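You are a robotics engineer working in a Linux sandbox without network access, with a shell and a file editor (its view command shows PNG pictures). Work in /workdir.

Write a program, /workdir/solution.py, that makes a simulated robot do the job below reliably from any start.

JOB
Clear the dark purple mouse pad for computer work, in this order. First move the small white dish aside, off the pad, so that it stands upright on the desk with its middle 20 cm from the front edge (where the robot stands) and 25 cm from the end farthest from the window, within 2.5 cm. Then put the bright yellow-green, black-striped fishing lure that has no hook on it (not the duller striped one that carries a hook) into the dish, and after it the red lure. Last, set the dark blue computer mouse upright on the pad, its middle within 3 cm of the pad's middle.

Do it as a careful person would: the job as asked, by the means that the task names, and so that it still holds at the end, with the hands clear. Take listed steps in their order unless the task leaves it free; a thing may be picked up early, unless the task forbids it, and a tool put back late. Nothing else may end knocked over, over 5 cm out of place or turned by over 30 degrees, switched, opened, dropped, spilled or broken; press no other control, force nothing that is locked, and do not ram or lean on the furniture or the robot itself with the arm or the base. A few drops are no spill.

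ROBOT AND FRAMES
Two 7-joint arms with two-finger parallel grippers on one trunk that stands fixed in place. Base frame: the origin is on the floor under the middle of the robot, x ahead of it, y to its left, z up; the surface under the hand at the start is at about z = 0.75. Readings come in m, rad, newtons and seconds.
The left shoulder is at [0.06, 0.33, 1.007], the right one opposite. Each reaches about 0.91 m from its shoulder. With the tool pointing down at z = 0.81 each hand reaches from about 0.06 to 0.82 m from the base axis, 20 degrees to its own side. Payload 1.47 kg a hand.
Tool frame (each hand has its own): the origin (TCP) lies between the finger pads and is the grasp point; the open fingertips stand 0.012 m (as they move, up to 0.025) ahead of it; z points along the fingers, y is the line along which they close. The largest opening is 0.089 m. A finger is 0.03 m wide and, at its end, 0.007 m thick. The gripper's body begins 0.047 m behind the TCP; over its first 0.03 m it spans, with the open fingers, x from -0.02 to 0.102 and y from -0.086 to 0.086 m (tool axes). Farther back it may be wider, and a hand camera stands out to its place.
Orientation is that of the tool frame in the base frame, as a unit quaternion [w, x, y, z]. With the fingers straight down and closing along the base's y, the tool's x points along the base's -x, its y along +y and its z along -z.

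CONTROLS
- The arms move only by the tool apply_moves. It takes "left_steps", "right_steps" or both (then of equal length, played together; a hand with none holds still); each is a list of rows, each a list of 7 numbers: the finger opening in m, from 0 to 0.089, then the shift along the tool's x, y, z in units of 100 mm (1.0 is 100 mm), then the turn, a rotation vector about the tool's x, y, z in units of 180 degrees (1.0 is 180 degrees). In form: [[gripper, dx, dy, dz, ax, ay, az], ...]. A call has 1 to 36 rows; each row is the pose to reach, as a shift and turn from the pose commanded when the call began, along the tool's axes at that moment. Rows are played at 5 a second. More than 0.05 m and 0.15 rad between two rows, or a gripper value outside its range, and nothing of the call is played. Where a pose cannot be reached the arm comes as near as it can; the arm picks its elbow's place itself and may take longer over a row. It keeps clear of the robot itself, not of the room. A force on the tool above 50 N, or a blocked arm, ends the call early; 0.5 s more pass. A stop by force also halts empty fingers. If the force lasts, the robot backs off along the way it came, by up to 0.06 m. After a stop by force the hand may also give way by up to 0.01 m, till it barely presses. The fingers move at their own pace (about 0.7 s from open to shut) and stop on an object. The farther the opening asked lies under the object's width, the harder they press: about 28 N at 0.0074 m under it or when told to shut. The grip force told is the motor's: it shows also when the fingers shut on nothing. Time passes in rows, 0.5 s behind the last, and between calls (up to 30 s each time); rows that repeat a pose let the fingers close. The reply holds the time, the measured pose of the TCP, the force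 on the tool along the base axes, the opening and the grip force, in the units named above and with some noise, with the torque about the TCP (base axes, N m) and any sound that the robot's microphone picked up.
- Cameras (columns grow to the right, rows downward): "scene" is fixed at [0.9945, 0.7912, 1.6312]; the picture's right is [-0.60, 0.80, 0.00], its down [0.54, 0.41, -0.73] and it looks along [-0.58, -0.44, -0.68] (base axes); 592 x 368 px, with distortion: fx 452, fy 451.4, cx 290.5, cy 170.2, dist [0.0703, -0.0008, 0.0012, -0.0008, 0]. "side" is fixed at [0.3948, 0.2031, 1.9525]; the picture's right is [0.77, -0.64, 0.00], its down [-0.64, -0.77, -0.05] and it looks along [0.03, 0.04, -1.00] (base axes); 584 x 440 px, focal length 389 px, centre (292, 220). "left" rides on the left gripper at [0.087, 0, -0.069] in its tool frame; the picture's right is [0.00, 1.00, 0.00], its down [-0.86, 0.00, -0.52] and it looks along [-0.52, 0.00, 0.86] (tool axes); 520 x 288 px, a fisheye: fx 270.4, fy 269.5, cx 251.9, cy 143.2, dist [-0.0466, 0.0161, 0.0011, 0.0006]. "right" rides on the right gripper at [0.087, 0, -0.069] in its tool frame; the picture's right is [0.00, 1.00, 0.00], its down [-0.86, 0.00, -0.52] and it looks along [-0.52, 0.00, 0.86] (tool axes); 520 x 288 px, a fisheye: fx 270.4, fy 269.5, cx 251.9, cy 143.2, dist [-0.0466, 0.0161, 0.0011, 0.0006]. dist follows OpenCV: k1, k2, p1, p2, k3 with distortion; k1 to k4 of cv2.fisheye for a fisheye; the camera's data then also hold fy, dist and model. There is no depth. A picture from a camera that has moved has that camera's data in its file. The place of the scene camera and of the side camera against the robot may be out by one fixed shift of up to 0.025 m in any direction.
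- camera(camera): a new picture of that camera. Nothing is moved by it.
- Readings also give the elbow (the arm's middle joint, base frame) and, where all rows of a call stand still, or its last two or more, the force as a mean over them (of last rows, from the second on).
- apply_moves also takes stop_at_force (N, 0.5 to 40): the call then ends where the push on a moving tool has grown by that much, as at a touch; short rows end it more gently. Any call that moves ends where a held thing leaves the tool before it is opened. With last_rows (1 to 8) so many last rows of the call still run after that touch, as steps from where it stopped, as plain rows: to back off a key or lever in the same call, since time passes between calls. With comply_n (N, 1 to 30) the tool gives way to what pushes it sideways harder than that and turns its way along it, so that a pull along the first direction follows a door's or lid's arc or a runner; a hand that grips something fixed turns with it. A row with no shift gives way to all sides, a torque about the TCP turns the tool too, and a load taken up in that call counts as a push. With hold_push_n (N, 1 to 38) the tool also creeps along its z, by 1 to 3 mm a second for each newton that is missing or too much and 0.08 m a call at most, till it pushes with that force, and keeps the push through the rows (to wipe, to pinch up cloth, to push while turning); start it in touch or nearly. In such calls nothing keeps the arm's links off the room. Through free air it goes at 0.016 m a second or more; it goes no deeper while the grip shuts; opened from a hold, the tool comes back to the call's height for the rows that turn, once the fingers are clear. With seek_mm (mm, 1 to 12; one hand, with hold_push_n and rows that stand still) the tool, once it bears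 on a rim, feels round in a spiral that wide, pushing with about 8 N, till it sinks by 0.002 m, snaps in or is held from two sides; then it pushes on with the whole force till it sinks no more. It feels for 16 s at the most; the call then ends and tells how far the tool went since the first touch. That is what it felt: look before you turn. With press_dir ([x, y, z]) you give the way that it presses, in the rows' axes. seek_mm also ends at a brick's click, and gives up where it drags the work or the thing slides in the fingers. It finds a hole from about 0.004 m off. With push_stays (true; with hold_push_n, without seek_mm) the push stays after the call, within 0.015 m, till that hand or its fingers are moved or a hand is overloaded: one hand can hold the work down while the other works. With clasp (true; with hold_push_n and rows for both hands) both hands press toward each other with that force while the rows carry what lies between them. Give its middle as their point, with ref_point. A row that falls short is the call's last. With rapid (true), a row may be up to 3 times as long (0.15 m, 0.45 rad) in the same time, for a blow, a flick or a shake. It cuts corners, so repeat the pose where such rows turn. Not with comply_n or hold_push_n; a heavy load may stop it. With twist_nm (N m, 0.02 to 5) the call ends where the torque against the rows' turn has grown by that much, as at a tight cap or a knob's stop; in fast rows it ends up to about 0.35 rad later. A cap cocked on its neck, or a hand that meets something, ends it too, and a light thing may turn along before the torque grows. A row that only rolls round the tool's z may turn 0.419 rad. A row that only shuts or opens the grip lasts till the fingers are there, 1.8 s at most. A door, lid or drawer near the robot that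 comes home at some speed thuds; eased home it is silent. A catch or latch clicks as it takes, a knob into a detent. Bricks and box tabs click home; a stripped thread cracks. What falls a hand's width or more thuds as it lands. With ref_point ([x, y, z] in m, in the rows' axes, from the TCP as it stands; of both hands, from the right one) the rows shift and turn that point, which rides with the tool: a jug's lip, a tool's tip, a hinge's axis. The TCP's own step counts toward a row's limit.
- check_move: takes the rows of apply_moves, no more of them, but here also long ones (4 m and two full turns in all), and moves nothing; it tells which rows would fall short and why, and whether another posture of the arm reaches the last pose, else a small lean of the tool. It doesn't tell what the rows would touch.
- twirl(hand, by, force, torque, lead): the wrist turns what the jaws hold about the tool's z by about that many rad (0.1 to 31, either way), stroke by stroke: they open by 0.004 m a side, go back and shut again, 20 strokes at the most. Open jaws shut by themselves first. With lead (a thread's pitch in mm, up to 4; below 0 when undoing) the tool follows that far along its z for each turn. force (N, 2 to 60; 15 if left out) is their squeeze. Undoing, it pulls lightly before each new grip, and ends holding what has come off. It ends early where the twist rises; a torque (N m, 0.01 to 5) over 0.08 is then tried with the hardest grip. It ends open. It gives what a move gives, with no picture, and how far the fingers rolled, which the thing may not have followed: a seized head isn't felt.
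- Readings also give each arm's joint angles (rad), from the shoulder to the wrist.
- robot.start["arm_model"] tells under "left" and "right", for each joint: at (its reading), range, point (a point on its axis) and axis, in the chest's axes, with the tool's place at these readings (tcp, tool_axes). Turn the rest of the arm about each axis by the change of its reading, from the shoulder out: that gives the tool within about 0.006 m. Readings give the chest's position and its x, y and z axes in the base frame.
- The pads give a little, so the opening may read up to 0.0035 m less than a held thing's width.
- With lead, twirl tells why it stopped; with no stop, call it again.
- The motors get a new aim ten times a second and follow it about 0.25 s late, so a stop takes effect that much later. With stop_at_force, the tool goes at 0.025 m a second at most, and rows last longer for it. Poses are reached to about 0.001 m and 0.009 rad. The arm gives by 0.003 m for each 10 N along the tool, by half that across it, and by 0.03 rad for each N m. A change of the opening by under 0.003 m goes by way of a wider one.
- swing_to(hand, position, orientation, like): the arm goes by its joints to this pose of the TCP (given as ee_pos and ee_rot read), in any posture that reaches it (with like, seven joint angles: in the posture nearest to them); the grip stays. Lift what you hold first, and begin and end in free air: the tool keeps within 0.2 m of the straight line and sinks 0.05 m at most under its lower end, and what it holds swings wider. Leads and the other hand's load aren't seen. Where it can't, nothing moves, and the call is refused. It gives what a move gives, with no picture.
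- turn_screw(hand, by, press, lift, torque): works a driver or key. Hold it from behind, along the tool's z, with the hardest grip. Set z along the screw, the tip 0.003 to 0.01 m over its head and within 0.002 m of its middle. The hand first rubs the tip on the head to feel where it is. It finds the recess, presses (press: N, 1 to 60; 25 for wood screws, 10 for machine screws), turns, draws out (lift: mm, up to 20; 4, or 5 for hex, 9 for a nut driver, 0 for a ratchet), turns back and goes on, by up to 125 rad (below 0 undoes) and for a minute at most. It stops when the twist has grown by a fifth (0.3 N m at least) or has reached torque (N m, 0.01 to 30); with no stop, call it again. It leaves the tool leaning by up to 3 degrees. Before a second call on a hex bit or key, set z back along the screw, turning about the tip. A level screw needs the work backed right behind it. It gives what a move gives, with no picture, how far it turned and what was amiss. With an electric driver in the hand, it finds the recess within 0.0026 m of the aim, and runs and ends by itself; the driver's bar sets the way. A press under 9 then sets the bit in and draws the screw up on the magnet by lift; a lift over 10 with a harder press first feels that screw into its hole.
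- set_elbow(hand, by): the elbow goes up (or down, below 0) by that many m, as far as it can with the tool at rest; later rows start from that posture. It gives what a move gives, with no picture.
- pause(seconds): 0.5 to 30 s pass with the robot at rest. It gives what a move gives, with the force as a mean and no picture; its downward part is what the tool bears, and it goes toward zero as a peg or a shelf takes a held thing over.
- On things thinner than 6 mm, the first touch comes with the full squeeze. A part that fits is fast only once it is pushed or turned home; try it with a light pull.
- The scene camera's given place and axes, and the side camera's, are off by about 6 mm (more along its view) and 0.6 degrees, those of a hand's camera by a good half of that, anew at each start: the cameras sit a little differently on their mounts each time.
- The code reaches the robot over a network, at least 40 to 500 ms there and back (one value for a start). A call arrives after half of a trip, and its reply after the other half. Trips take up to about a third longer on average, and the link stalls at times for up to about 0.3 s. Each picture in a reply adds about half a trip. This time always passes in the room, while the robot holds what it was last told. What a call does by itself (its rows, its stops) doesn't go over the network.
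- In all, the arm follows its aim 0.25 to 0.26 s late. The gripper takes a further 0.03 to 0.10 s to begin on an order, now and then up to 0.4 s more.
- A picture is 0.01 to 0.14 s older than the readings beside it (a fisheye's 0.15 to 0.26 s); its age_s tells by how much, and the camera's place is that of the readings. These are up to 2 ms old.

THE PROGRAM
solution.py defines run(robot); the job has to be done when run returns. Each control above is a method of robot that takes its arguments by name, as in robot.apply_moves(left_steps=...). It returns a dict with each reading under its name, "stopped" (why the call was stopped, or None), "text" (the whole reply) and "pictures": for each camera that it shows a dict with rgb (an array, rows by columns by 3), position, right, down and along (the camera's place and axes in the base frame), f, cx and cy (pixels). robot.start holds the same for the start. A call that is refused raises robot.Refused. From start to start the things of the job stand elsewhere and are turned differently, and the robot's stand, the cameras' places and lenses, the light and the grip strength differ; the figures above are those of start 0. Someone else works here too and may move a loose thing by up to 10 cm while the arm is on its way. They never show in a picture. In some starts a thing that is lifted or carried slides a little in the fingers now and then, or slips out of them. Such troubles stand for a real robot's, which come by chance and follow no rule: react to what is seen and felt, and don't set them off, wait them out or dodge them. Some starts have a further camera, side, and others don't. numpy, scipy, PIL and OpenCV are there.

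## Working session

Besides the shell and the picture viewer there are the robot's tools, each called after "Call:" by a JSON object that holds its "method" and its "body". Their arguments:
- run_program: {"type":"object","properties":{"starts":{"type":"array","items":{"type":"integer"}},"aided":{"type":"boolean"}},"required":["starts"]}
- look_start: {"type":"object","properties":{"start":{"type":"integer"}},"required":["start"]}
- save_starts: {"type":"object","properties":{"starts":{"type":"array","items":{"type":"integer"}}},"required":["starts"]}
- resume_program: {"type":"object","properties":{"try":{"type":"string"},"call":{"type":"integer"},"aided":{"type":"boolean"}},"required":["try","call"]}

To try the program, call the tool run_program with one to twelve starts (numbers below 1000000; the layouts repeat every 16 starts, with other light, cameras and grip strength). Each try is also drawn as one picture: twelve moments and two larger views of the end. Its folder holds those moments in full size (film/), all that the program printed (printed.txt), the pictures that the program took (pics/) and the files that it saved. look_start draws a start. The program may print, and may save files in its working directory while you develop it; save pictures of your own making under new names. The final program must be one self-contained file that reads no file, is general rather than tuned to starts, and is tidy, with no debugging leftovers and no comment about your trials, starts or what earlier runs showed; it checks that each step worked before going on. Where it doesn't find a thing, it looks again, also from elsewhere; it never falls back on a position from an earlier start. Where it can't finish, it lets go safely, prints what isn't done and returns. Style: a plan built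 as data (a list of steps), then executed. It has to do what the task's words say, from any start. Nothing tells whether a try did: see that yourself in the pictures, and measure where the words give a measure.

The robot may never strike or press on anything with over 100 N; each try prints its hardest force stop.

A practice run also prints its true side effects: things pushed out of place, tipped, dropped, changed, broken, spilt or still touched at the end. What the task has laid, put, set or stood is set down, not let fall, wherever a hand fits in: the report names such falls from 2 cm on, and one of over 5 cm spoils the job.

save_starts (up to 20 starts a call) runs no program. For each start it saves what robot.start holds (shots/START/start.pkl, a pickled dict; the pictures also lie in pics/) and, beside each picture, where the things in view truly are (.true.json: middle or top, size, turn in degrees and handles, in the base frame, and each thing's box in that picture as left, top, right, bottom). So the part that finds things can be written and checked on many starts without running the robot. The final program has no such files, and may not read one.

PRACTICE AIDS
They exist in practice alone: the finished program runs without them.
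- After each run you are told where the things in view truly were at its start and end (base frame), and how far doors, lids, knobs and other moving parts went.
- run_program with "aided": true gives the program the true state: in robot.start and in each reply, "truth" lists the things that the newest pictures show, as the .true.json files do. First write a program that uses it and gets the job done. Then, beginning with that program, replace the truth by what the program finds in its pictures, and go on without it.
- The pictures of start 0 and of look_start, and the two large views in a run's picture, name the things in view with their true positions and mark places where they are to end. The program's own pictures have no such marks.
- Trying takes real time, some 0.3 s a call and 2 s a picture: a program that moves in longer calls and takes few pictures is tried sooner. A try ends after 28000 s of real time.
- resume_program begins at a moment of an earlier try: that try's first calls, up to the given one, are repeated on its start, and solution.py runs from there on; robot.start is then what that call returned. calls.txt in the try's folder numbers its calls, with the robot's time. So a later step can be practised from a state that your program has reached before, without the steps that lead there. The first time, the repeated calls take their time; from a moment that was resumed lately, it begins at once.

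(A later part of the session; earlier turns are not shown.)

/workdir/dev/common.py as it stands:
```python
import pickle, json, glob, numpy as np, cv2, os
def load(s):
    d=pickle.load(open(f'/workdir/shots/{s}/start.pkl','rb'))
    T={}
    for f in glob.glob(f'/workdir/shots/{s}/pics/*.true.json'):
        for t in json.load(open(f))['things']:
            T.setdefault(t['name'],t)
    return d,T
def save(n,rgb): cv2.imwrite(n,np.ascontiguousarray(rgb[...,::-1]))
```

```bash
cd /workdir; ls runs/005_start4/pics | tail -4
python3 - <<'E'
import sys; sys.path.insert(0,'dev')
from common import *
def ray(p,u,v):
    K=np.array([[p['f'],0,p['cx']],[0,p.get('fy',p['f']),p['cy']],[0,0,1]])
    x=cv2.undistortPoints(np.array([[[u,v]]],float),K,p.get('dist')).ravel()
    d=p['right']*x[0]+p['down']*x[1]+p['along']; return d/np.linalg.norm(d)
A=np.zeros((3,3));b=np.zeros(3)
for s,u,v in [(2,781/1.5,(915-552)/1.5),(7,(1722-888)/1.5,(832-552)/1.5),(1,(1625-888)/1.5,28/1.5)]:
    d,T=load(s);p=d['pictures']['scene'];r=ray(p,u,v);o=p['position']-np.array(T['desk front']['top'])*[1,1,0]+[0.335,0.22,0]
    M=np.eye(3)-np.outer(r,r);A+=M;b+=M@o
print('lamp head for the desk nearest/rightmost',np.linalg.solve(A,b))
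E
cat > dev/motion1.py <<'E'
import numpy as np, cv2, pickle
from scipy.spatial.transform import Rotation

DESK_Z=0.75
SHOULDER={'left':np.array([0.06,0.33,1.007]),'right':np.array([0.06,-0.33,1.007])}
def wrap(a,period=2*np.pi): return (a+period/2)%period-period/2
def unit(a): return np.array([np.cos(a),np.sin(a)])
def pose(xy,z,yaw,roll=0.,pitch=0.): return np.array([xy[0],xy[1],z,yaw,roll,pitch],float)
def axes(p): return Rotation.from_euler('ZXY',[p[3],np.pi+p[4],p[5]]).as_matrix()
def raised(p,dz): return p+[0,0,dz,0,0,0]
def backed(p,d): return p-np.r_[axes(p)[:,2]*d,0,0,0]
def tip_lead(w): return np.sqrt(0.055**2-(w/2-0.009)**2)-0.030
class Arm:
    def __init__(s,robot,side):
        s.robot,s.side=robot,side; s.reply=robot.start; s.opening=0.089; s.at=s.measured()
    def read(s,k): return s.reply[s.side+'_'+k]
    def azimuth(s,xy):
        d=np.asarray(xy[:2])-SHOULDER[s.side][:2]; return np.arctan2(d[1],d[0])
    def unwound(s,p):
        p=p.copy(); a=s.azimuth(p); p[3]=a+wrap(p[3]-a); return p
    def measured(s):
        w,x,y,z=s.read('ee_rot'); R=Rotation.from_quat([x,y,z,w]).as_matrix()
        X=R[:,1]
        yaw=np.arctan2(X[0],-X[1]); roll=np.arcsin(-X[2])
        pitch=Rotation.from_matrix(axes([0,0,0,yaw,roll,0]).T@R).as_rotvec()[1]
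        return s.unwound(np.r_[s.read('ee_pos'),yaw,roll,pitch])
    def wrist_range(s,p):
        z=axes(p)[:,2]; inward=-np.r_[unit(s.azimuth(p)),0]; inward-=z*(inward@z)
        return np.linalg.norm(p[:3]-0.247*z+0.076*inward/np.linalg.norm(inward)-SHOULDER[s.side])
    def strain(s,p):
        r=s.wrist_range(p); t=wrap(p[3]-s.azimuth(p))
        return (max(0,0.24-r)/0.06)**2+(max(0,r-0.59)/0.03)**2+0.2*t**2+(max(0,abs(t)-2.0)/0.3)**2
    def between(s,path,step,turn):
        out=[];a=s.at
        for b in path:
            n=int(max(1,np.ceil(np.linalg.norm((b-a)[:3])/step),np.ceil(np.abs(b-a)[3:].sum()/turn)))
            out+=[a+(b-a)*(i+1)/n for i in range(n)]; a=b
        return out
    def rows(s,poses):
        R=axes(s.at)
        return [[float(v) for v in np.r_[s.opening,R.T@(p-s.at)[:3]*10,Rotation.from_matrix(R.T@axes(p)).as_rotvec()/np.pi]] for p in poses]
    def reaches(s,path):
        r=s.robot.check_move(**{s.side+'_steps':s.rows(s.between(path,0.25,0.7))})
        if 'short' in r['text']: print('   no:',r['text'][:170])
        return 'short' not in r['text']
    def move(s,*path,step=0.04,turn=0.14,touch=None,settle=1):
        todo=s.between(path,step,turn); todo+=todo[-1:]*settle
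        while todo:
            part,todo=todo[:36],todo[36:]
            s.reply=s.robot.apply_moves(**{s.side+'_steps':s.rows(part)},**({'stop_at_force':touch} if touch else {}))
            now=s.measured()
            if s.reply['stopped']:
                fine=np.array(s.between(part,0.0005,0.005)); d=fine-now; d[:,3]=wrap(d[:,3])
                miss=np.linalg.norm(d*[1,1,1,.1,.1,.1],axis=1)
                s.at=fine[miss.argmin()] if miss.min()<0.005 else now
                if 'changed by as much' not in s.reply['stopped']: print('   STOP',s.reply['stopped'])
                return False
            s.at=part[-1]
        d=now-s.at; d[3]=wrap(d[3]); ERR.append(d)
        if np.abs(d[:3]).max()>0.005: print('   off',np.round(d,4),s.read('joint angles'))
        return True
    def grip(s,w):
        s.opening=w; s.move(s.at,settle=3); return s.read('grip_width')
    def swing(s,p):
        x,y,z,w=Rotation.from_matrix(axes(p)).as_quat(); sg=-1 if s.side=='left' else 1
        like=[sg*s.azimuth(p),-0.3,0,2.1,0,1.1,-sg*wrap(p[3]-s.azimuth(p))]
        s.reply=s.robot.swing_to(hand=s.side,position=p[:3].tolist(),orientation=[float(v) for v in (w,x,y,z)],like=[float(v) for v in like])
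        s.at=s.unwound(p)
        print('   swing',np.round(s.measured()-s.at,4),s.read('joint angles'),s.reply['stopped'])
    def view(s,xy,height,pitch=0.54,twist=0):
        p=pose(xy,DESK_Z,s.azimuth(xy)+twist,0,pitch); R=axes(p)
        along=R@[-0.517,0,0.856]
        p[:3]+=along*height/along[2]-R@[0.087,0,-0.069]; return p
ERR=[]
E
cat dev/motion1.py > solution.py; cat >> solution.py <<'E'
DATA=[]
class Job:
    def __init__(s,robot):
        s.robot=robot; s.arms={k:Arm(robot,k) for k in ('left','right')}; s.T={t['name']:t for t in robot.start['truth']}
    def shot(s,arm,tag):
        cam=arm if isinstance(arm,str) else arm.side
        r=s.robot.camera(camera=cam)
        s.T.update({t['name']:t for t in r['truth']})
        DATA.append(dict(tag=tag,cam=cam,pic=r['pictures'][cam],truth={t['name']:t for t in r['truth']},known=dict(s.T),read=None if isinstance(arm,str) else {k:arm.read(k) for k in ('ee_pos','ee_rot','grip_width')}))
    def park(s,a):
        if a.at[2]<0.9: a.move(raised(a.at,0.92-a.at[2]))
        sg=1 if a.side=='left' else -1
        a.swing(pose([0.40,sg*0.42],1.05,0))
    def st(s,a,n,tag):
        t=[t for t in a.reply['truth'] if t['name']==n]; t=t[0] if t else s.T[n]; s.T[n]=t
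        print('  ',tag,t['centre'],t['yaw'],t['tilt'],'w',a.read('grip_width'),'z',a.read('ee_pos')[2],'j',np.round(a.read('joint angles'),1))
    def survey(s):
        for a in s.arms.values(): s.park(a)
        for a in s.arms.values():
            sg=1 if a.side=='left' else -1
            y=0.28 if sg>0 else -0.18
            a.move(pose([0.42,y],1.08,0,0,0.05),settle=2); s.shot(a,'near')
            a.move(pose([0.52,y],1.08,0,0,0.70),settle=2); s.shot(a,'far')
            s.park(a)
        s.shot('scene','scene')
    def rim(s,c,z0,head,side,w):
        lean=np.radians(50); p=pose(c[:2],z0,head-side*np.pi/2,side*lean)
        p[:2]-=unit(head)*0.0635; p[2]+=0.0315; return p
    def dish(s):
        n='trinket dish'; F=s.T['desk front']['top']; G=np.array([F[0]+0.065,F[1]-0.37])
        a=s.arms['right']; c=s.T[n]['centre']
        v=a.view(c[:2],0.22,0.75); a.move(v,settle=2); s.shot(a,'dish top'); c=s.T[n]['centre']
        g=a.unwound(s.rim(c,0.753,a.azimuth(c)-0.1,1,0.026)); t=a.unwound(s.rim(G,0.75,1.2,1,0.026))
        a.opening=0.026
        print('reach',a.reaches([raised(backed(g,0.04),0.05),backed(g,0.04),g,raised(g,0.04),raised(t,0.04),t,backed(t,0.04)]),a.wrist_range(g),a.wrist_range(t))
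        a.move(raised(backed(g,0.04),0.05),settle=2); s.shot(a,'dish hover'); c=s.T[n]['centre']
        g=a.unwound(s.rim(c,0.753,g[3]+np.pi/2,1,0.026))
        a.move(backed(g,0.035),settle=2); s.shot(a,'dish pre'); s.st(a,n,'pre')
        a.move(g,step=0.005,touch=4); s.st(a,n,'in'); g=a.at
        a.grip(0); s.st(a,n,'shut')
        a.move(raised(g,0.035),step=0.012); s.st(a,n,'up')
        a.move(raised(t,0.035),step=0.025,turn=0.08); s.st(a,n,'over'); s.shot(a,'dish held')
        a.move(raised(t,0.012),step=0.01); a.move(raised(t,-0.006),step=0.003,touch=3); s.st(a,n,'down')
        a.move(raised(a.at,0.001)); a.grip(0.022); a.move(backed(a.at,0.04),step=0.01); s.st(a,n,'out')
        a.move(raised(a.at,0.06)); a.move(a.view(G,0.22,0.4),settle=2); s.shot(a,'dish placed'); s.park(a)
    def lure(s,n,off):
        c=s.T[n]['centre']; D=np.array(s.T['trinket dish']['centre'])
        a=min(s.arms.values(),key=lambda a:a.strain(pose(c,0.775,a.azimuth(c)))+a.strain(pose(D,0.775,a.azimuth(D))))
        print(n,a.side); a.opening=0.089
        a.move(a.view(c[:2],0.25,0.15),settle=2); s.shot(a,n+' top'); a.opening=0.042
        def grasp():
            c=s.T[n]['centre']; az=a.azimuth(c); return pose(c,DESK_Z+tip_lead(0.042),az+wrap(np.radians(s.T[n]['yaw'])-az,np.pi))
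        g=grasp(); a.move(raised(g,0.10),settle=2); s.shot(a,n+' hover')
        g=grasp(); a.move(raised(g,0.035),settle=2); s.shot(a,n+' pre'); g=grasp()
        a.move(raised(g,0.018),step=0.01); a.move(raised(g,-0.004),step=0.004,touch=3); s.st(a,n,'touch')
        a.move(raised(a.at,0.002)); g=a.at; w=a.grip(0); s.st(a,n,'shut')
        a.move(raised(g,0.04),step=0.012); s.st(a,n,'up')
        az=a.azimuth(D)
        if off==0: t=pose(D,g[2],az)
        else:
            L=s.T['lime lure']; yaw=az+wrap(np.radians(L['yaw'])-az,np.pi); nn=unit(yaw+np.pi/2); lo=(np.array(L['centre'][:2])-D[:2])@nn
            t=pose(D[:2]+nn*(lo-np.sign(lo+1e-9)*off),g[2],yaw)
        a.move(raised(t,0.04),step=0.03,settle=2); s.shot(a,n+' held'); s.st(a,n,'over')
        a.move(t,step=0.003,touch=2); s.st(a,n,'down')
        a.grip(w+0.008); s.st(a,n,'open'); a.move(raised(a.at,0.04),step=0.01); s.st(a,n,'out'); print('   dish',s.T['trinket dish']['centre'])
        a.opening=0.089; a.move(a.view(D[:2],0.18,0.4),settle=2); s.shot(a,n+' placed'); s.park(a)
    def mouse(s):
        n='computer mouse'; c=s.T[n]['centre']; P=np.array(s.T['mouse pad']['centre']); a=s.arms['left']; a.opening=0.089
        a.move(a.view(P[:2],0.30,0.8),settle=2); s.shot(a,'pad top')
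        a.move(a.view(c[:2],0.25,0.3),settle=2); s.shot(a,'mouse top')
        pitch=0.3
        def grasp():
            c=s.T[n]['centre']; az=a.azimuth(c); p=pose(c,DESK_Z+0.010,az+wrap(np.radians(s.T[n]['yaw']+90)-az,np.pi),0,pitch); return backed(p,0.021)
        g=grasp(); a.move(raised(g,0.12),settle=2); s.shot(a,'mouse hover')
        g=grasp(); a.move(raised(g,0.05),settle=2); s.shot(a,'mouse pre'); g=grasp()
        a.move(g,step=0.005,touch=4); s.st(a,n,'in'); w=a.grip(0); s.st(a,n,'shut')
        a.move(raised(g,0.04),step=0.012); s.st(a,n,'up')
        t=backed(pose(P,0.763,a.azimuth(P),0,pitch),0.021); print(a.wrist_range(t),a.reaches([raised(t,0.04),t]))
        a.move(raised(t,0.037),step=0.03,settle=2); s.shot(a,'mouse held'); s.st(a,n,'over')
        a.move(raised(t,0.012),step=0.01); a.move(raised(t,-0.008),step=0.003,touch=3); s.st(a,n,'down')
        a.grip(0.085); a.move(raised(backed(a.at,0.05),0.02),step=0.015); s.st(a,n,'out')
        a.move(a.view(P[:2],0.30,0.8),settle=2); s.shot(a,'mouse placed'); s.park(a)
def run(robot):
    j=Job(robot)
    try:
        j.survey(); j.dish(); j.lure('lime lure',0); j.lure('red lure',0.024); j.mouse()
    finally:
        pickle.dump(DATA,open('data.pkl','wb'))
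        print(np.round(np.mean(ERR,0),4),np.round(np.std(ERR,0),4))
E
python3 - <<'E'
import sys; sys.path.insert(0,'dev')
from motion1 import *
class R: start={'left_ee_pos':[.4,.2,1],'left_ee_rot':[0,0,1,0]}
a=Arm(R,'left'); print(a.at, axes(a.at).round(2))
for p in ([.4,.2,1,0.7,0.87,0],[.4,.2,1,-1.7,-0.5,0.4]):
    x,y,z,w=Rotation.from_matrix(axes(p)).as_quat(); R.start['left_ee_rot']=[w,x,y,z]; print(a.measured(), axes(p)[:,2].round(2))
print(tip_lead(0.089),tip_lead(0.04))
E
```

```text
000_side.json
000_side.png
004_side.json
004_side.png
lamp head for the desk nearest/rightmost [0.7460631  0.69280374 0.97455647]
[ 4.00000000e-01  2.00000000e-01  1.00000000e+00 -3.14159265e+00
 -0.00000000e+00  7.49879891e-33] [[-1. -0. -0.]
 [-0.  1.  0.]
 [ 0.  0. -1.]]
[ 4.00000000e-01  2.00000000e-01  1.00000000e+00  7.00000000e-01
  8.70000000e-01 -9.59681614e-17] [-0.49  0.58 -0.64]
[ 0.4  0.2  1.  -1.7 -0.5  0.4] [-0.49 -0.33 -0.81]
0.01200892762258994 0.02388877434122992
```

Call:
{"method": "run_program", "body": {"starts": [11], "aided": true}}

```text
start 11: the program ran to its end; ended at 176 s after 96 calls; force stops 0; side effects: none; picture: runs/006_start11/film.png
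truly, at the start (base frame, m): trinket dish middle [0.76, 0.105, 0.765], turned -90.0 degrees; desk front top [0.385, 0.27, 0.75], turned -90.0 degrees; lime lure middle [0.287, 0.348, 0.756], turned 79.0 degrees; red lure middle [0.579, -0.108, 0.756], turned 148.0 degrees; computer mouse middle [0.455, 0.197, 0.769], turned 83.0 degrees; mouse pad middle [0.76, 0.105, 0.751], turned -91.0 degrees; scroll wheel middle [0.431, 0.2, 0.771], turned to 0.0 degrees (shut 0.0, open 360.0); scale hook middle [0.581, 0.267, 0.757], turned to -0.1 degrees (shut -100.0, open 100.0); battery lid middle [0.65, 0.265, 0.778], turned to -0.0 degrees (shut 0.0, open 120.0); scale power button middle [0.699, 0.282, 0.78], slid to -0.0 (shut 0.0, open 0.002); scale zero button middle [0.698, 0.265, 0.78], slid to -0.0 (shut 0.0, open 0.002); scale unit button middle [0.698, 0.247, 0.78], slid to -0.0 (shut 0.0, open 0.002); fish scale middle [0.705, 0.265, 0.764], turned -91.0 degrees; shad lure middle [0.684, 0.481, 0.757], turned -99.0 degrees; small link pack middle [0.717, 0.415, 0.754], turned -77.0 degrees; link pack lid middle [0.753, 0.421, 0.76], turned to -0.0 degrees (shut 0.0, open 170.0)
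truly, at the end (base frame, m): trinket dish middle [0.451, -0.099, 0.762], turned -47.0 degrees; desk front top [0.385, 0.27, 0.75], turned -90.0 degrees; lime lure middle [0.453, -0.097, 0.768], turned -49.0 degrees; red lure middle [0.437, -0.111, 0.764], turned 143.0 degrees; computer mouse middle [0.76, 0.105, 0.771], turned 72.0 degrees; mouse pad middle [0.76, 0.106, 0.751], turned -91.0 degrees; scale hook middle [0.581, 0.267, 0.757], turned to -0.1 degrees (shut -100.0, open 100.0); treble hook middle [0.658, 0.446, 0.757], turned 175.0 degrees; load stem middle [0.618, 0.266, 0.764], slid to -0.0 (shut -0.001, open 0.006); treble hook middle [0.651, 0.496, 0.757], turned 170.0 degrees; battery lid middle [0.65, 0.265, 0.778], turned to -0.0 degrees (shut 0.0, open 120.0); shad lure middle [0.684, 0.481, 0.757], turned -99.0 degrees; scale power button middle [0.699, 0.282, 0.78], slid to -0.0 (shut 0.0, open 0.002); scale zero button middle [0.698, 0.265, 0.78], slid to -0.0 (shut 0.0, open 0.002); scale unit button middle [0.698, 0.247, 0.78], slid to -0.0 (shut 0.0, open 0.002); small link pack middle [0.717, 0.415, 0.754], turned -77.0 degrees
truly, parts that move: scroll wheel turns from 0 (shut) to 360 (open) degrees: 0 at the start, 0 to 0 on the way, 0 at the end; scale hook turns from -100 (shut) to 100 (open) degrees: -0.1 at the start, -0.1 to -0.1 on the way, -0.1 at the end; battery lid turns from 0 (shut) to 120 (open) degrees: -0 at the start, -0 to -0 on the way, -0 at the end; scale power button slides from 0 (shut) to 2 (open) mm: -0 at the start, -0 to -0 on the way, -0 at the end; scale zero button slides from 0 (shut) to 2 (open) mm: -0 at the start, -0 to -0 on the way, -0 at the end; scale unit button slides from 0 (shut) to 2 (open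) mm: -0 at the start, -0 to -0 on the way, -0 at the end; link pack lid turns from 0 (shut) to 170 (open) degrees: -0 at the start, -0 to -0 on the way, -0 at the end; load stem slides from -1 (shut) to 6 (open) mm: -0 at the start, -0 to -0 on the way, -0 at the end
 -0.431, -0.014, 2.22, -0.005, 1.356, -0.255] None
lime lure left
   touch [0.287, 0.348, 0.756] 79.0 1 w 0.0415 z 0.774 j [-0.4 -0.4  0.5  3.1  0.4  0.5  1. ]
   shut [0.288, 0.348, 0.757] 80.0 5 w 0.0231 z 0.7762 j [-0.4 -0.4  0.5  3.1  0.4  0.5  1. ]
   up [0.288, 0.348, 0.797] 80.0 5 w 0.0231 z 0.816 j [-0.4 -0.7  0.4  3.1  0.4  0.7  1. ]
   over [0.452, -0.098, 0.795] -47.0 5 w 0.0231 z 0.8141 j [ 0.2  0.7  0.8  1.7 -0.6  0.9  0.4]
   down [0.453, -0.099, 0.771] -47.0 5 w 0.0231 z 0.7907 j [ 0.2  0.7  0.7  1.7 -0.6  0.9  0.4]
   open [0.453, -0.098, 0.768] -48.0 46 w 0.031 z 0.7907 j [ 0.2  0.7  0.7  1.7 -0.6  0.9  0.4]
   out [0.453, -0.098, 0.768] -48.0 46 w 0.031 z 0.8306 j [ 0.2  0.7  0.8  1.7 -0.6  1.   0.3]
   dish [0.45, -0.099, 0.762]
   swing [ 0.0003 -0.0005  0.0001 -0.002  -0.     -0.002 ] [-0.25, -0.431, -0.007, 2.22, -0.002, 1.354, -0.257] None
red lure right
   touch [0.579, -0.108, 0.756] 148.0 0 w 0.0415 z 0.7741 j [ 0.3  0.6  0.1  1.8 -0.1  0.7  1. ]
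   shut [0.579, -0.112, 0.756] 157.0 2 w 0.0276 z 0.7759 j [ 0.3  0.6  0.1  1.8 -0.1  0.7  1. ]
   up [0.579, -0.112, 0.795] 157.0 2 w 0.0276 z 0.8156 j [ 0.3  0.5  0.2  1.8 -0.1  0.8  1. ]
   over [0.433, -0.118, 0.796] 141.0 2 w 0.0276 z 0.8163 j [ 0.4  0.1  0.2  2.4 -0.   0.6  1.4]
   down [0.433, -0.117, 0.781] 141.0 2 w 0.0276 z 0.8017 j [ 0.4  0.2  0.2  2.4 -0.   0.6  1.4]
   open [0.437, -0.111, 0.764] 143.0 2 w 0.0355 z 0.8017 j [ 0.4  0.2  0.2  2.4 -0.   0.6  1.4]
   out [0.437, -0.111, 0.764] 143.0 2 w 0.0355 z 0.8415 j [ 0.4  0.1  0.2  2.4 -0.   0.7  1.4]
   dish [0.45, -0.099, 0.762]
   swing [-0.0002 -0.0003  0.      0.      0.004   0.004 ] [-0.246, -0.436, -0.012, 2.224, -0.002, 1.351, -0.257] None
   in [0.455, 0.197, 0.769] 83.0 3 w 0.0888 z 0.7801 j [-0.2  0.1  0.4  2.7 -0.8  0.1  0.8]
   shut [0.455, 0.197, 0.769] 83.0 2 w 0.0618 z 0.7802 j [-0.2  0.1  0.4  2.7 -0.8  0.1  0.8]
   up [0.455, 0.197, 0.809] 83.0 2 w 0.0618 z 0.8209 j [-0.2 -0.1  0.6  2.7 -0.2  0.2  0.4]
0.5832549300361767 True
   over [0.76, 0.107, 0.807] 72.0 2 w 0.0618 z 0.8185 j [-0.   0.9  0.5  1.3 -0.6  0.7  0.3]
   down [0.76, 0.105, 0.771] 72.0 2 w 0.0618 z 0.783 j [-0.   1.   0.5  1.3 -0.6  0.7  0.3]
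   out [0.76, 0.105, 0.771] 72.0 3 w 0.0846 z 0.8506 j [-0.1  0.8  0.5  1.4 -0.5  0.8  0.3]
   swing [-0.0004  0.      0.0003 -0.004   0.      0.004 ] [-0.218, -0.438, -0.033, 2.225, -0.014, 1.351, -0.25] None
[-0.0001 -0.0001 -0.0001 -0.0001 -0.0001 -0.0014] [0.0009 0.0005 0.0006 0.0032 0.0031 0.003 ]
```

```bash
cd /workdir; grep -v swing $(ls -d runs/* | tail -1)/printed.txt | head -42; grep swing $(ls -d runs/* | tail -1)/printed.txt | head -3
```

```text
reach True 0.537622625630483 0.250345178582345
   pre [0.76, 0.105, 0.765] -90.0 0 w 0.0256 z 0.807 j [ 0.7  0.9 -0.1  1.7  0.2 -0.3  1.5]
   in [0.76, 0.105, 0.765] -90.0 0 w 0.0256 z 0.7848 j [ 0.7  1.  -0.1  1.6  0.2 -0.3  1.5]
   shut [0.761, 0.106, 0.765] -90.0 1 w 0.0132 z 0.7847 j [ 0.7  1.  -0.1  1.6  0.2 -0.3  1.5]
   up [0.761, 0.105, 0.8] -90.0 2 w 0.0132 z 0.8198 j [ 0.7  0.9 -0.1  1.6  0.3 -0.2  1.5]
   over [0.451, -0.099, 0.796] -48.0 3 w 0.0132 z 0.8163 j [-0.5  0.5  0.3  2.6 -1.5 -0.7  1.7]
   down [0.45, -0.099, 0.763] -48.0 1 w 0.0132 z 0.7828 j [-0.5  0.6  0.3  2.6 -1.4 -0.7  1.6]
   out [0.45, -0.099, 0.762] -47.0 0 w 0.0216 z 0.8103 j [-0.5  0.5  0.2  2.6 -1.6 -0.8  1.7]
lime lure left
   touch [0.287, 0.348, 0.756] 79.0 1 w 0.0415 z 0.774 j [-0.4 -0.4  0.5  3.1  0.4  0.5  1. ]
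   shut [0.288, 0.348, 0.757] 80.0 5 w 0.0231 z 0.7762 j [-0.4 -0.4  0.5  3.1  0.4  0.5  1. ]
   up [0.288, 0.348, 0.797] 80.0 5 w 0.0231 z 0.816 j [-0.4 -0.7  0.4  3.1  0.4  0.7  1. ]
   over [0.452, -0.098, 0.795] -47.0 5 w 0.0231 z 0.8141 j [ 0.2  0.7  0.8  1.7 -0.6  0.9  0.4]
   down [0.453, -0.099, 0.771] -47.0 5 w 0.0231 z 0.7907 j [ 0.2  0.7  0.7  1.7 -0.6  0.9  0.4]
   open [0.453, -0.098, 0.768] -48.0 46 w 0.031 z 0.7907 j [ 0.2  0.7  0.7  1.7 -0.6  0.9  0.4]
   out [0.453, -0.098, 0.768] -48.0 46 w 0.031 z 0.8306 j [ 0.2  0.7  0.8  1.7 -0.6  1.   0.3]
   dish [0.45, -0.099, 0.762]
red lure right
   touch [0.579, -0.108, 0.756] 148.0 0 w 0.0415 z 0.7741 j [ 0.3  0.6  0.1  1.8 -0.1  0.7  1. ]
   shut [0.579, -0.112, 0.756] 157.0 2 w 0.0276 z 0.7759 j [ 0.3  0.6  0.1  1.8 -0.1  0.7  1. ]
   up [0.579, -0.112, 0.795] 157.0 2 w 0.0276 z 0.8156 j [ 0.3  0.5  0.2  1.8 -0.1  0.8  1. ]
   over [0.433, -0.118, 0.796] 141.0 2 w 0.0276 z 0.8163 j [ 0.4  0.1  0.2  2.4 -0.   0.6  1.4]
   down [0.433, -0.117, 0.781] 141.0 2 w 0.0276 z 0.8017 j [ 0.4  0.2  0.2  2.4 -0.   0.6  1.4]
   open [0.437, -0.111, 0.764] 143.0 2 w 0.0355 z 0.8017 j [ 0.4  0.2  0.2  2.4 -0.   0.6  1.4]
   out [0.437, -0.111, 0.764] 143.0 2 w 0.0355 z 0.8415 j [ 0.4  0.1  0.2  2.4 -0.   0.7  1.4]
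   dish [0.45, -0.099, 0.762]
   in [0.455, 0.197, 0.769] 83.0 3 w 0.0888 z 0.7801 j [-0.2  0.1  0.4  2.7 -0.8  0.1  0.8]
   shut [0.455, 0.197, 0.769] 83.0 2 w 0.0618 z 0.7802 j [-0.2  0.1  0.4  2.7 -0.8  0.1  0.8]
   up [0.455, 0.197, 0.809] 83.0 2 w 0.0618 z 0.8209 j [-0.2 -0.1  0.6  2.7 -0.2  0.2  0.4]
0.5832549300361767 True
   over [0.76, 0.107, 0.807] 72.0 2 w 0.0618 z 0.8185 j [-0.   0.9  0.5  1.3 -0.6  0.7  0.3]
   down [0.76, 0.105, 0.771] 72.0 2 w 0.0618 z 0.783 j [-0.   1.   0.5  1.3 -0.6  0.7  0.3]
   out [0.76, 0.105, 0.771] 72.0 3 w 0.0846 z 0.8506 j [-0.1  0.8  0.5  1.4 -0.5  0.8  0.3]
[-0.0001 -0.0001 -0.0001 -0.0001 -0.0001 -0.0014] [0.0009 0.0005 0.0006 0.0032 0.0031 0.003 ]
   swing [ 0.0004 -0.0003 -0.0002  0.      0.002   0.002 ] [-0.239, -0.435, -0.014, 2.224, -0.007, 1.351, -0.251] None
   swing [-0.0003 -0.0005 -0.0001  0.002  -0.      0.002 ] [-0.229, -0.436, -0.026, 2.224, -0.01, 1.351, -0.251] None
   swing [0.     0.0003 0.     0.004  0.002  0.004 ] [-0.227, -0.436, -0.026, 2.225, -0.012, 1.351, -0.244] None
```

```bash
cd /workdir; ls runs/006_start11; cat > dev/showdata.py <<'E'
import sys,pickle,cv2,numpy as np,glob
run=glob.glob(f'/workdir/runs/{sys.argv[1]}*')[0]; pats=sys.argv[2].split(','); cols=int(sys.argv[3]) if len(sys.argv)>3 else 4
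ims=[]
for i,d in enumerate(pickle.load(open(run+'/data.pkl','rb'))):
    if any(p in d['tag'] or p==str(i) for p in pats):
        im=cv2.resize(d['pic']['rgb'],(480,266),interpolation=cv2.INTER_AREA)[...,::-1].copy()
        cv2.putText(im,f"{i} {d['cam']} {d['tag']}",(4,14),0,0.5,(0,255,255),1); ims.append(im)
while len(ims)%cols: ims.append(ims[0]*0)
cv2.imwrite('/workdir/dev/a.png',np.vstack([np.hstack(ims[i:i+cols]) for i in range(0,len(ims),cols)]))
E
python3 dev/showdata.py 006 near,far,dish,lure,pad,mouse
```

```text
calls.txt
data.pkl
film
film.png
pics
printed.txt
solution.py
```

View /workdir/dev/a.png

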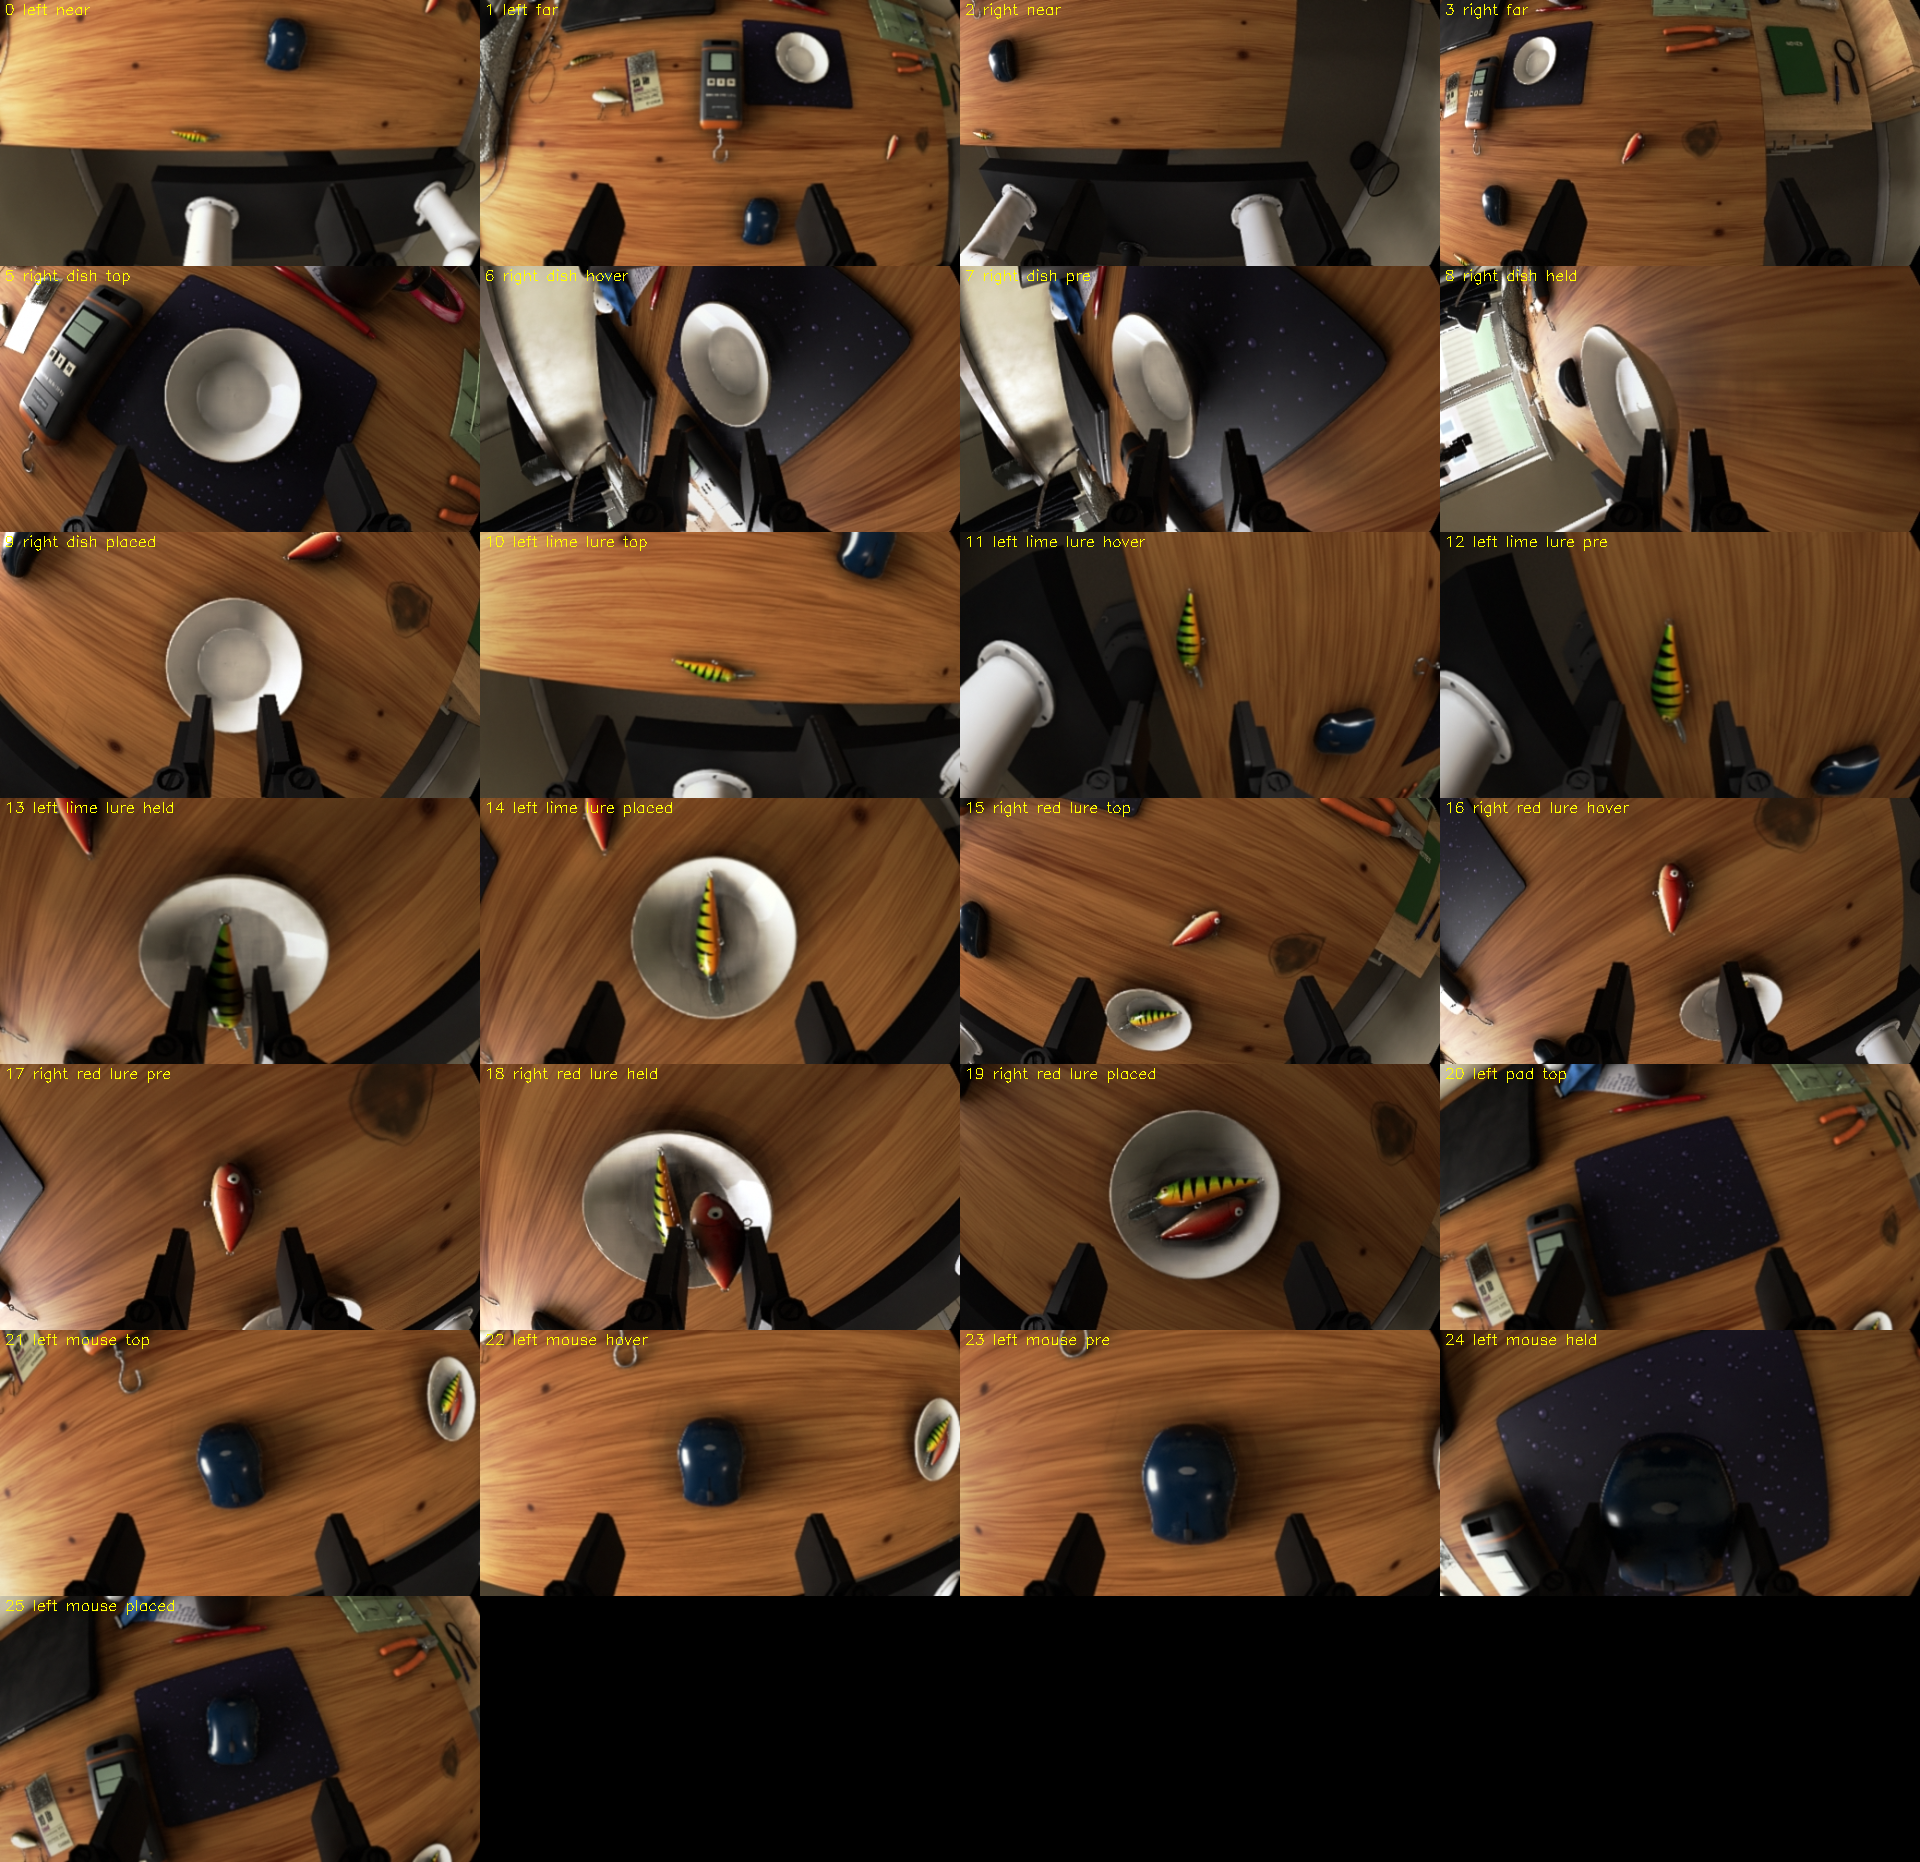

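```bash
cd /workdir
python3 - <<'E'
s=open('solution.py').read()
s=s.replace("DATA=[]","DATA=[]\nimport builtins\nLOG=open('log.txt','w')\ndef print(*a): builtins.print(*a,file=LOG,flush=True)")
s=s.replace("if off==0: t=pose(D,g[2],az)","if off==0: t=pose(D[:2]+unit(az+np.pi/2)*0.010,g[2],az)")
s=s.replace("j.lure('red lure',0.024)","j.lure('red lure',0.031)")
s=s.replace("a.azimuth(c)-0.1,1,0.026)); t=a.unwound(s.rim(G,0.75,1.2,1,0.026))","a.azimuth(c)-0.1,SD,0.026)); t=a.unwound(s.rim(G,0.75,1.2,SD,0.026))")
s=s.replace("g[3]+np.pi/2,1,0.026","g[3]+SD*np.pi/2,SD,0.026").replace("a=s.arms['right']; c=s.T[n]['centre']","a=s.arms['right']; c=s.T[n]['centre']; SD=1 if int(s.robot.start['left_ee_pos'][0]*1000)%2 else -1")
s=s.replace("a.move(raised(a.at,0.06)); a.move(a.view(G","a.move(raised(a.at,0.06)); a.opening=0.089; a.move(a.view(G")
open('solution.py','w').write(s)
E
```

```text
(no output)
```

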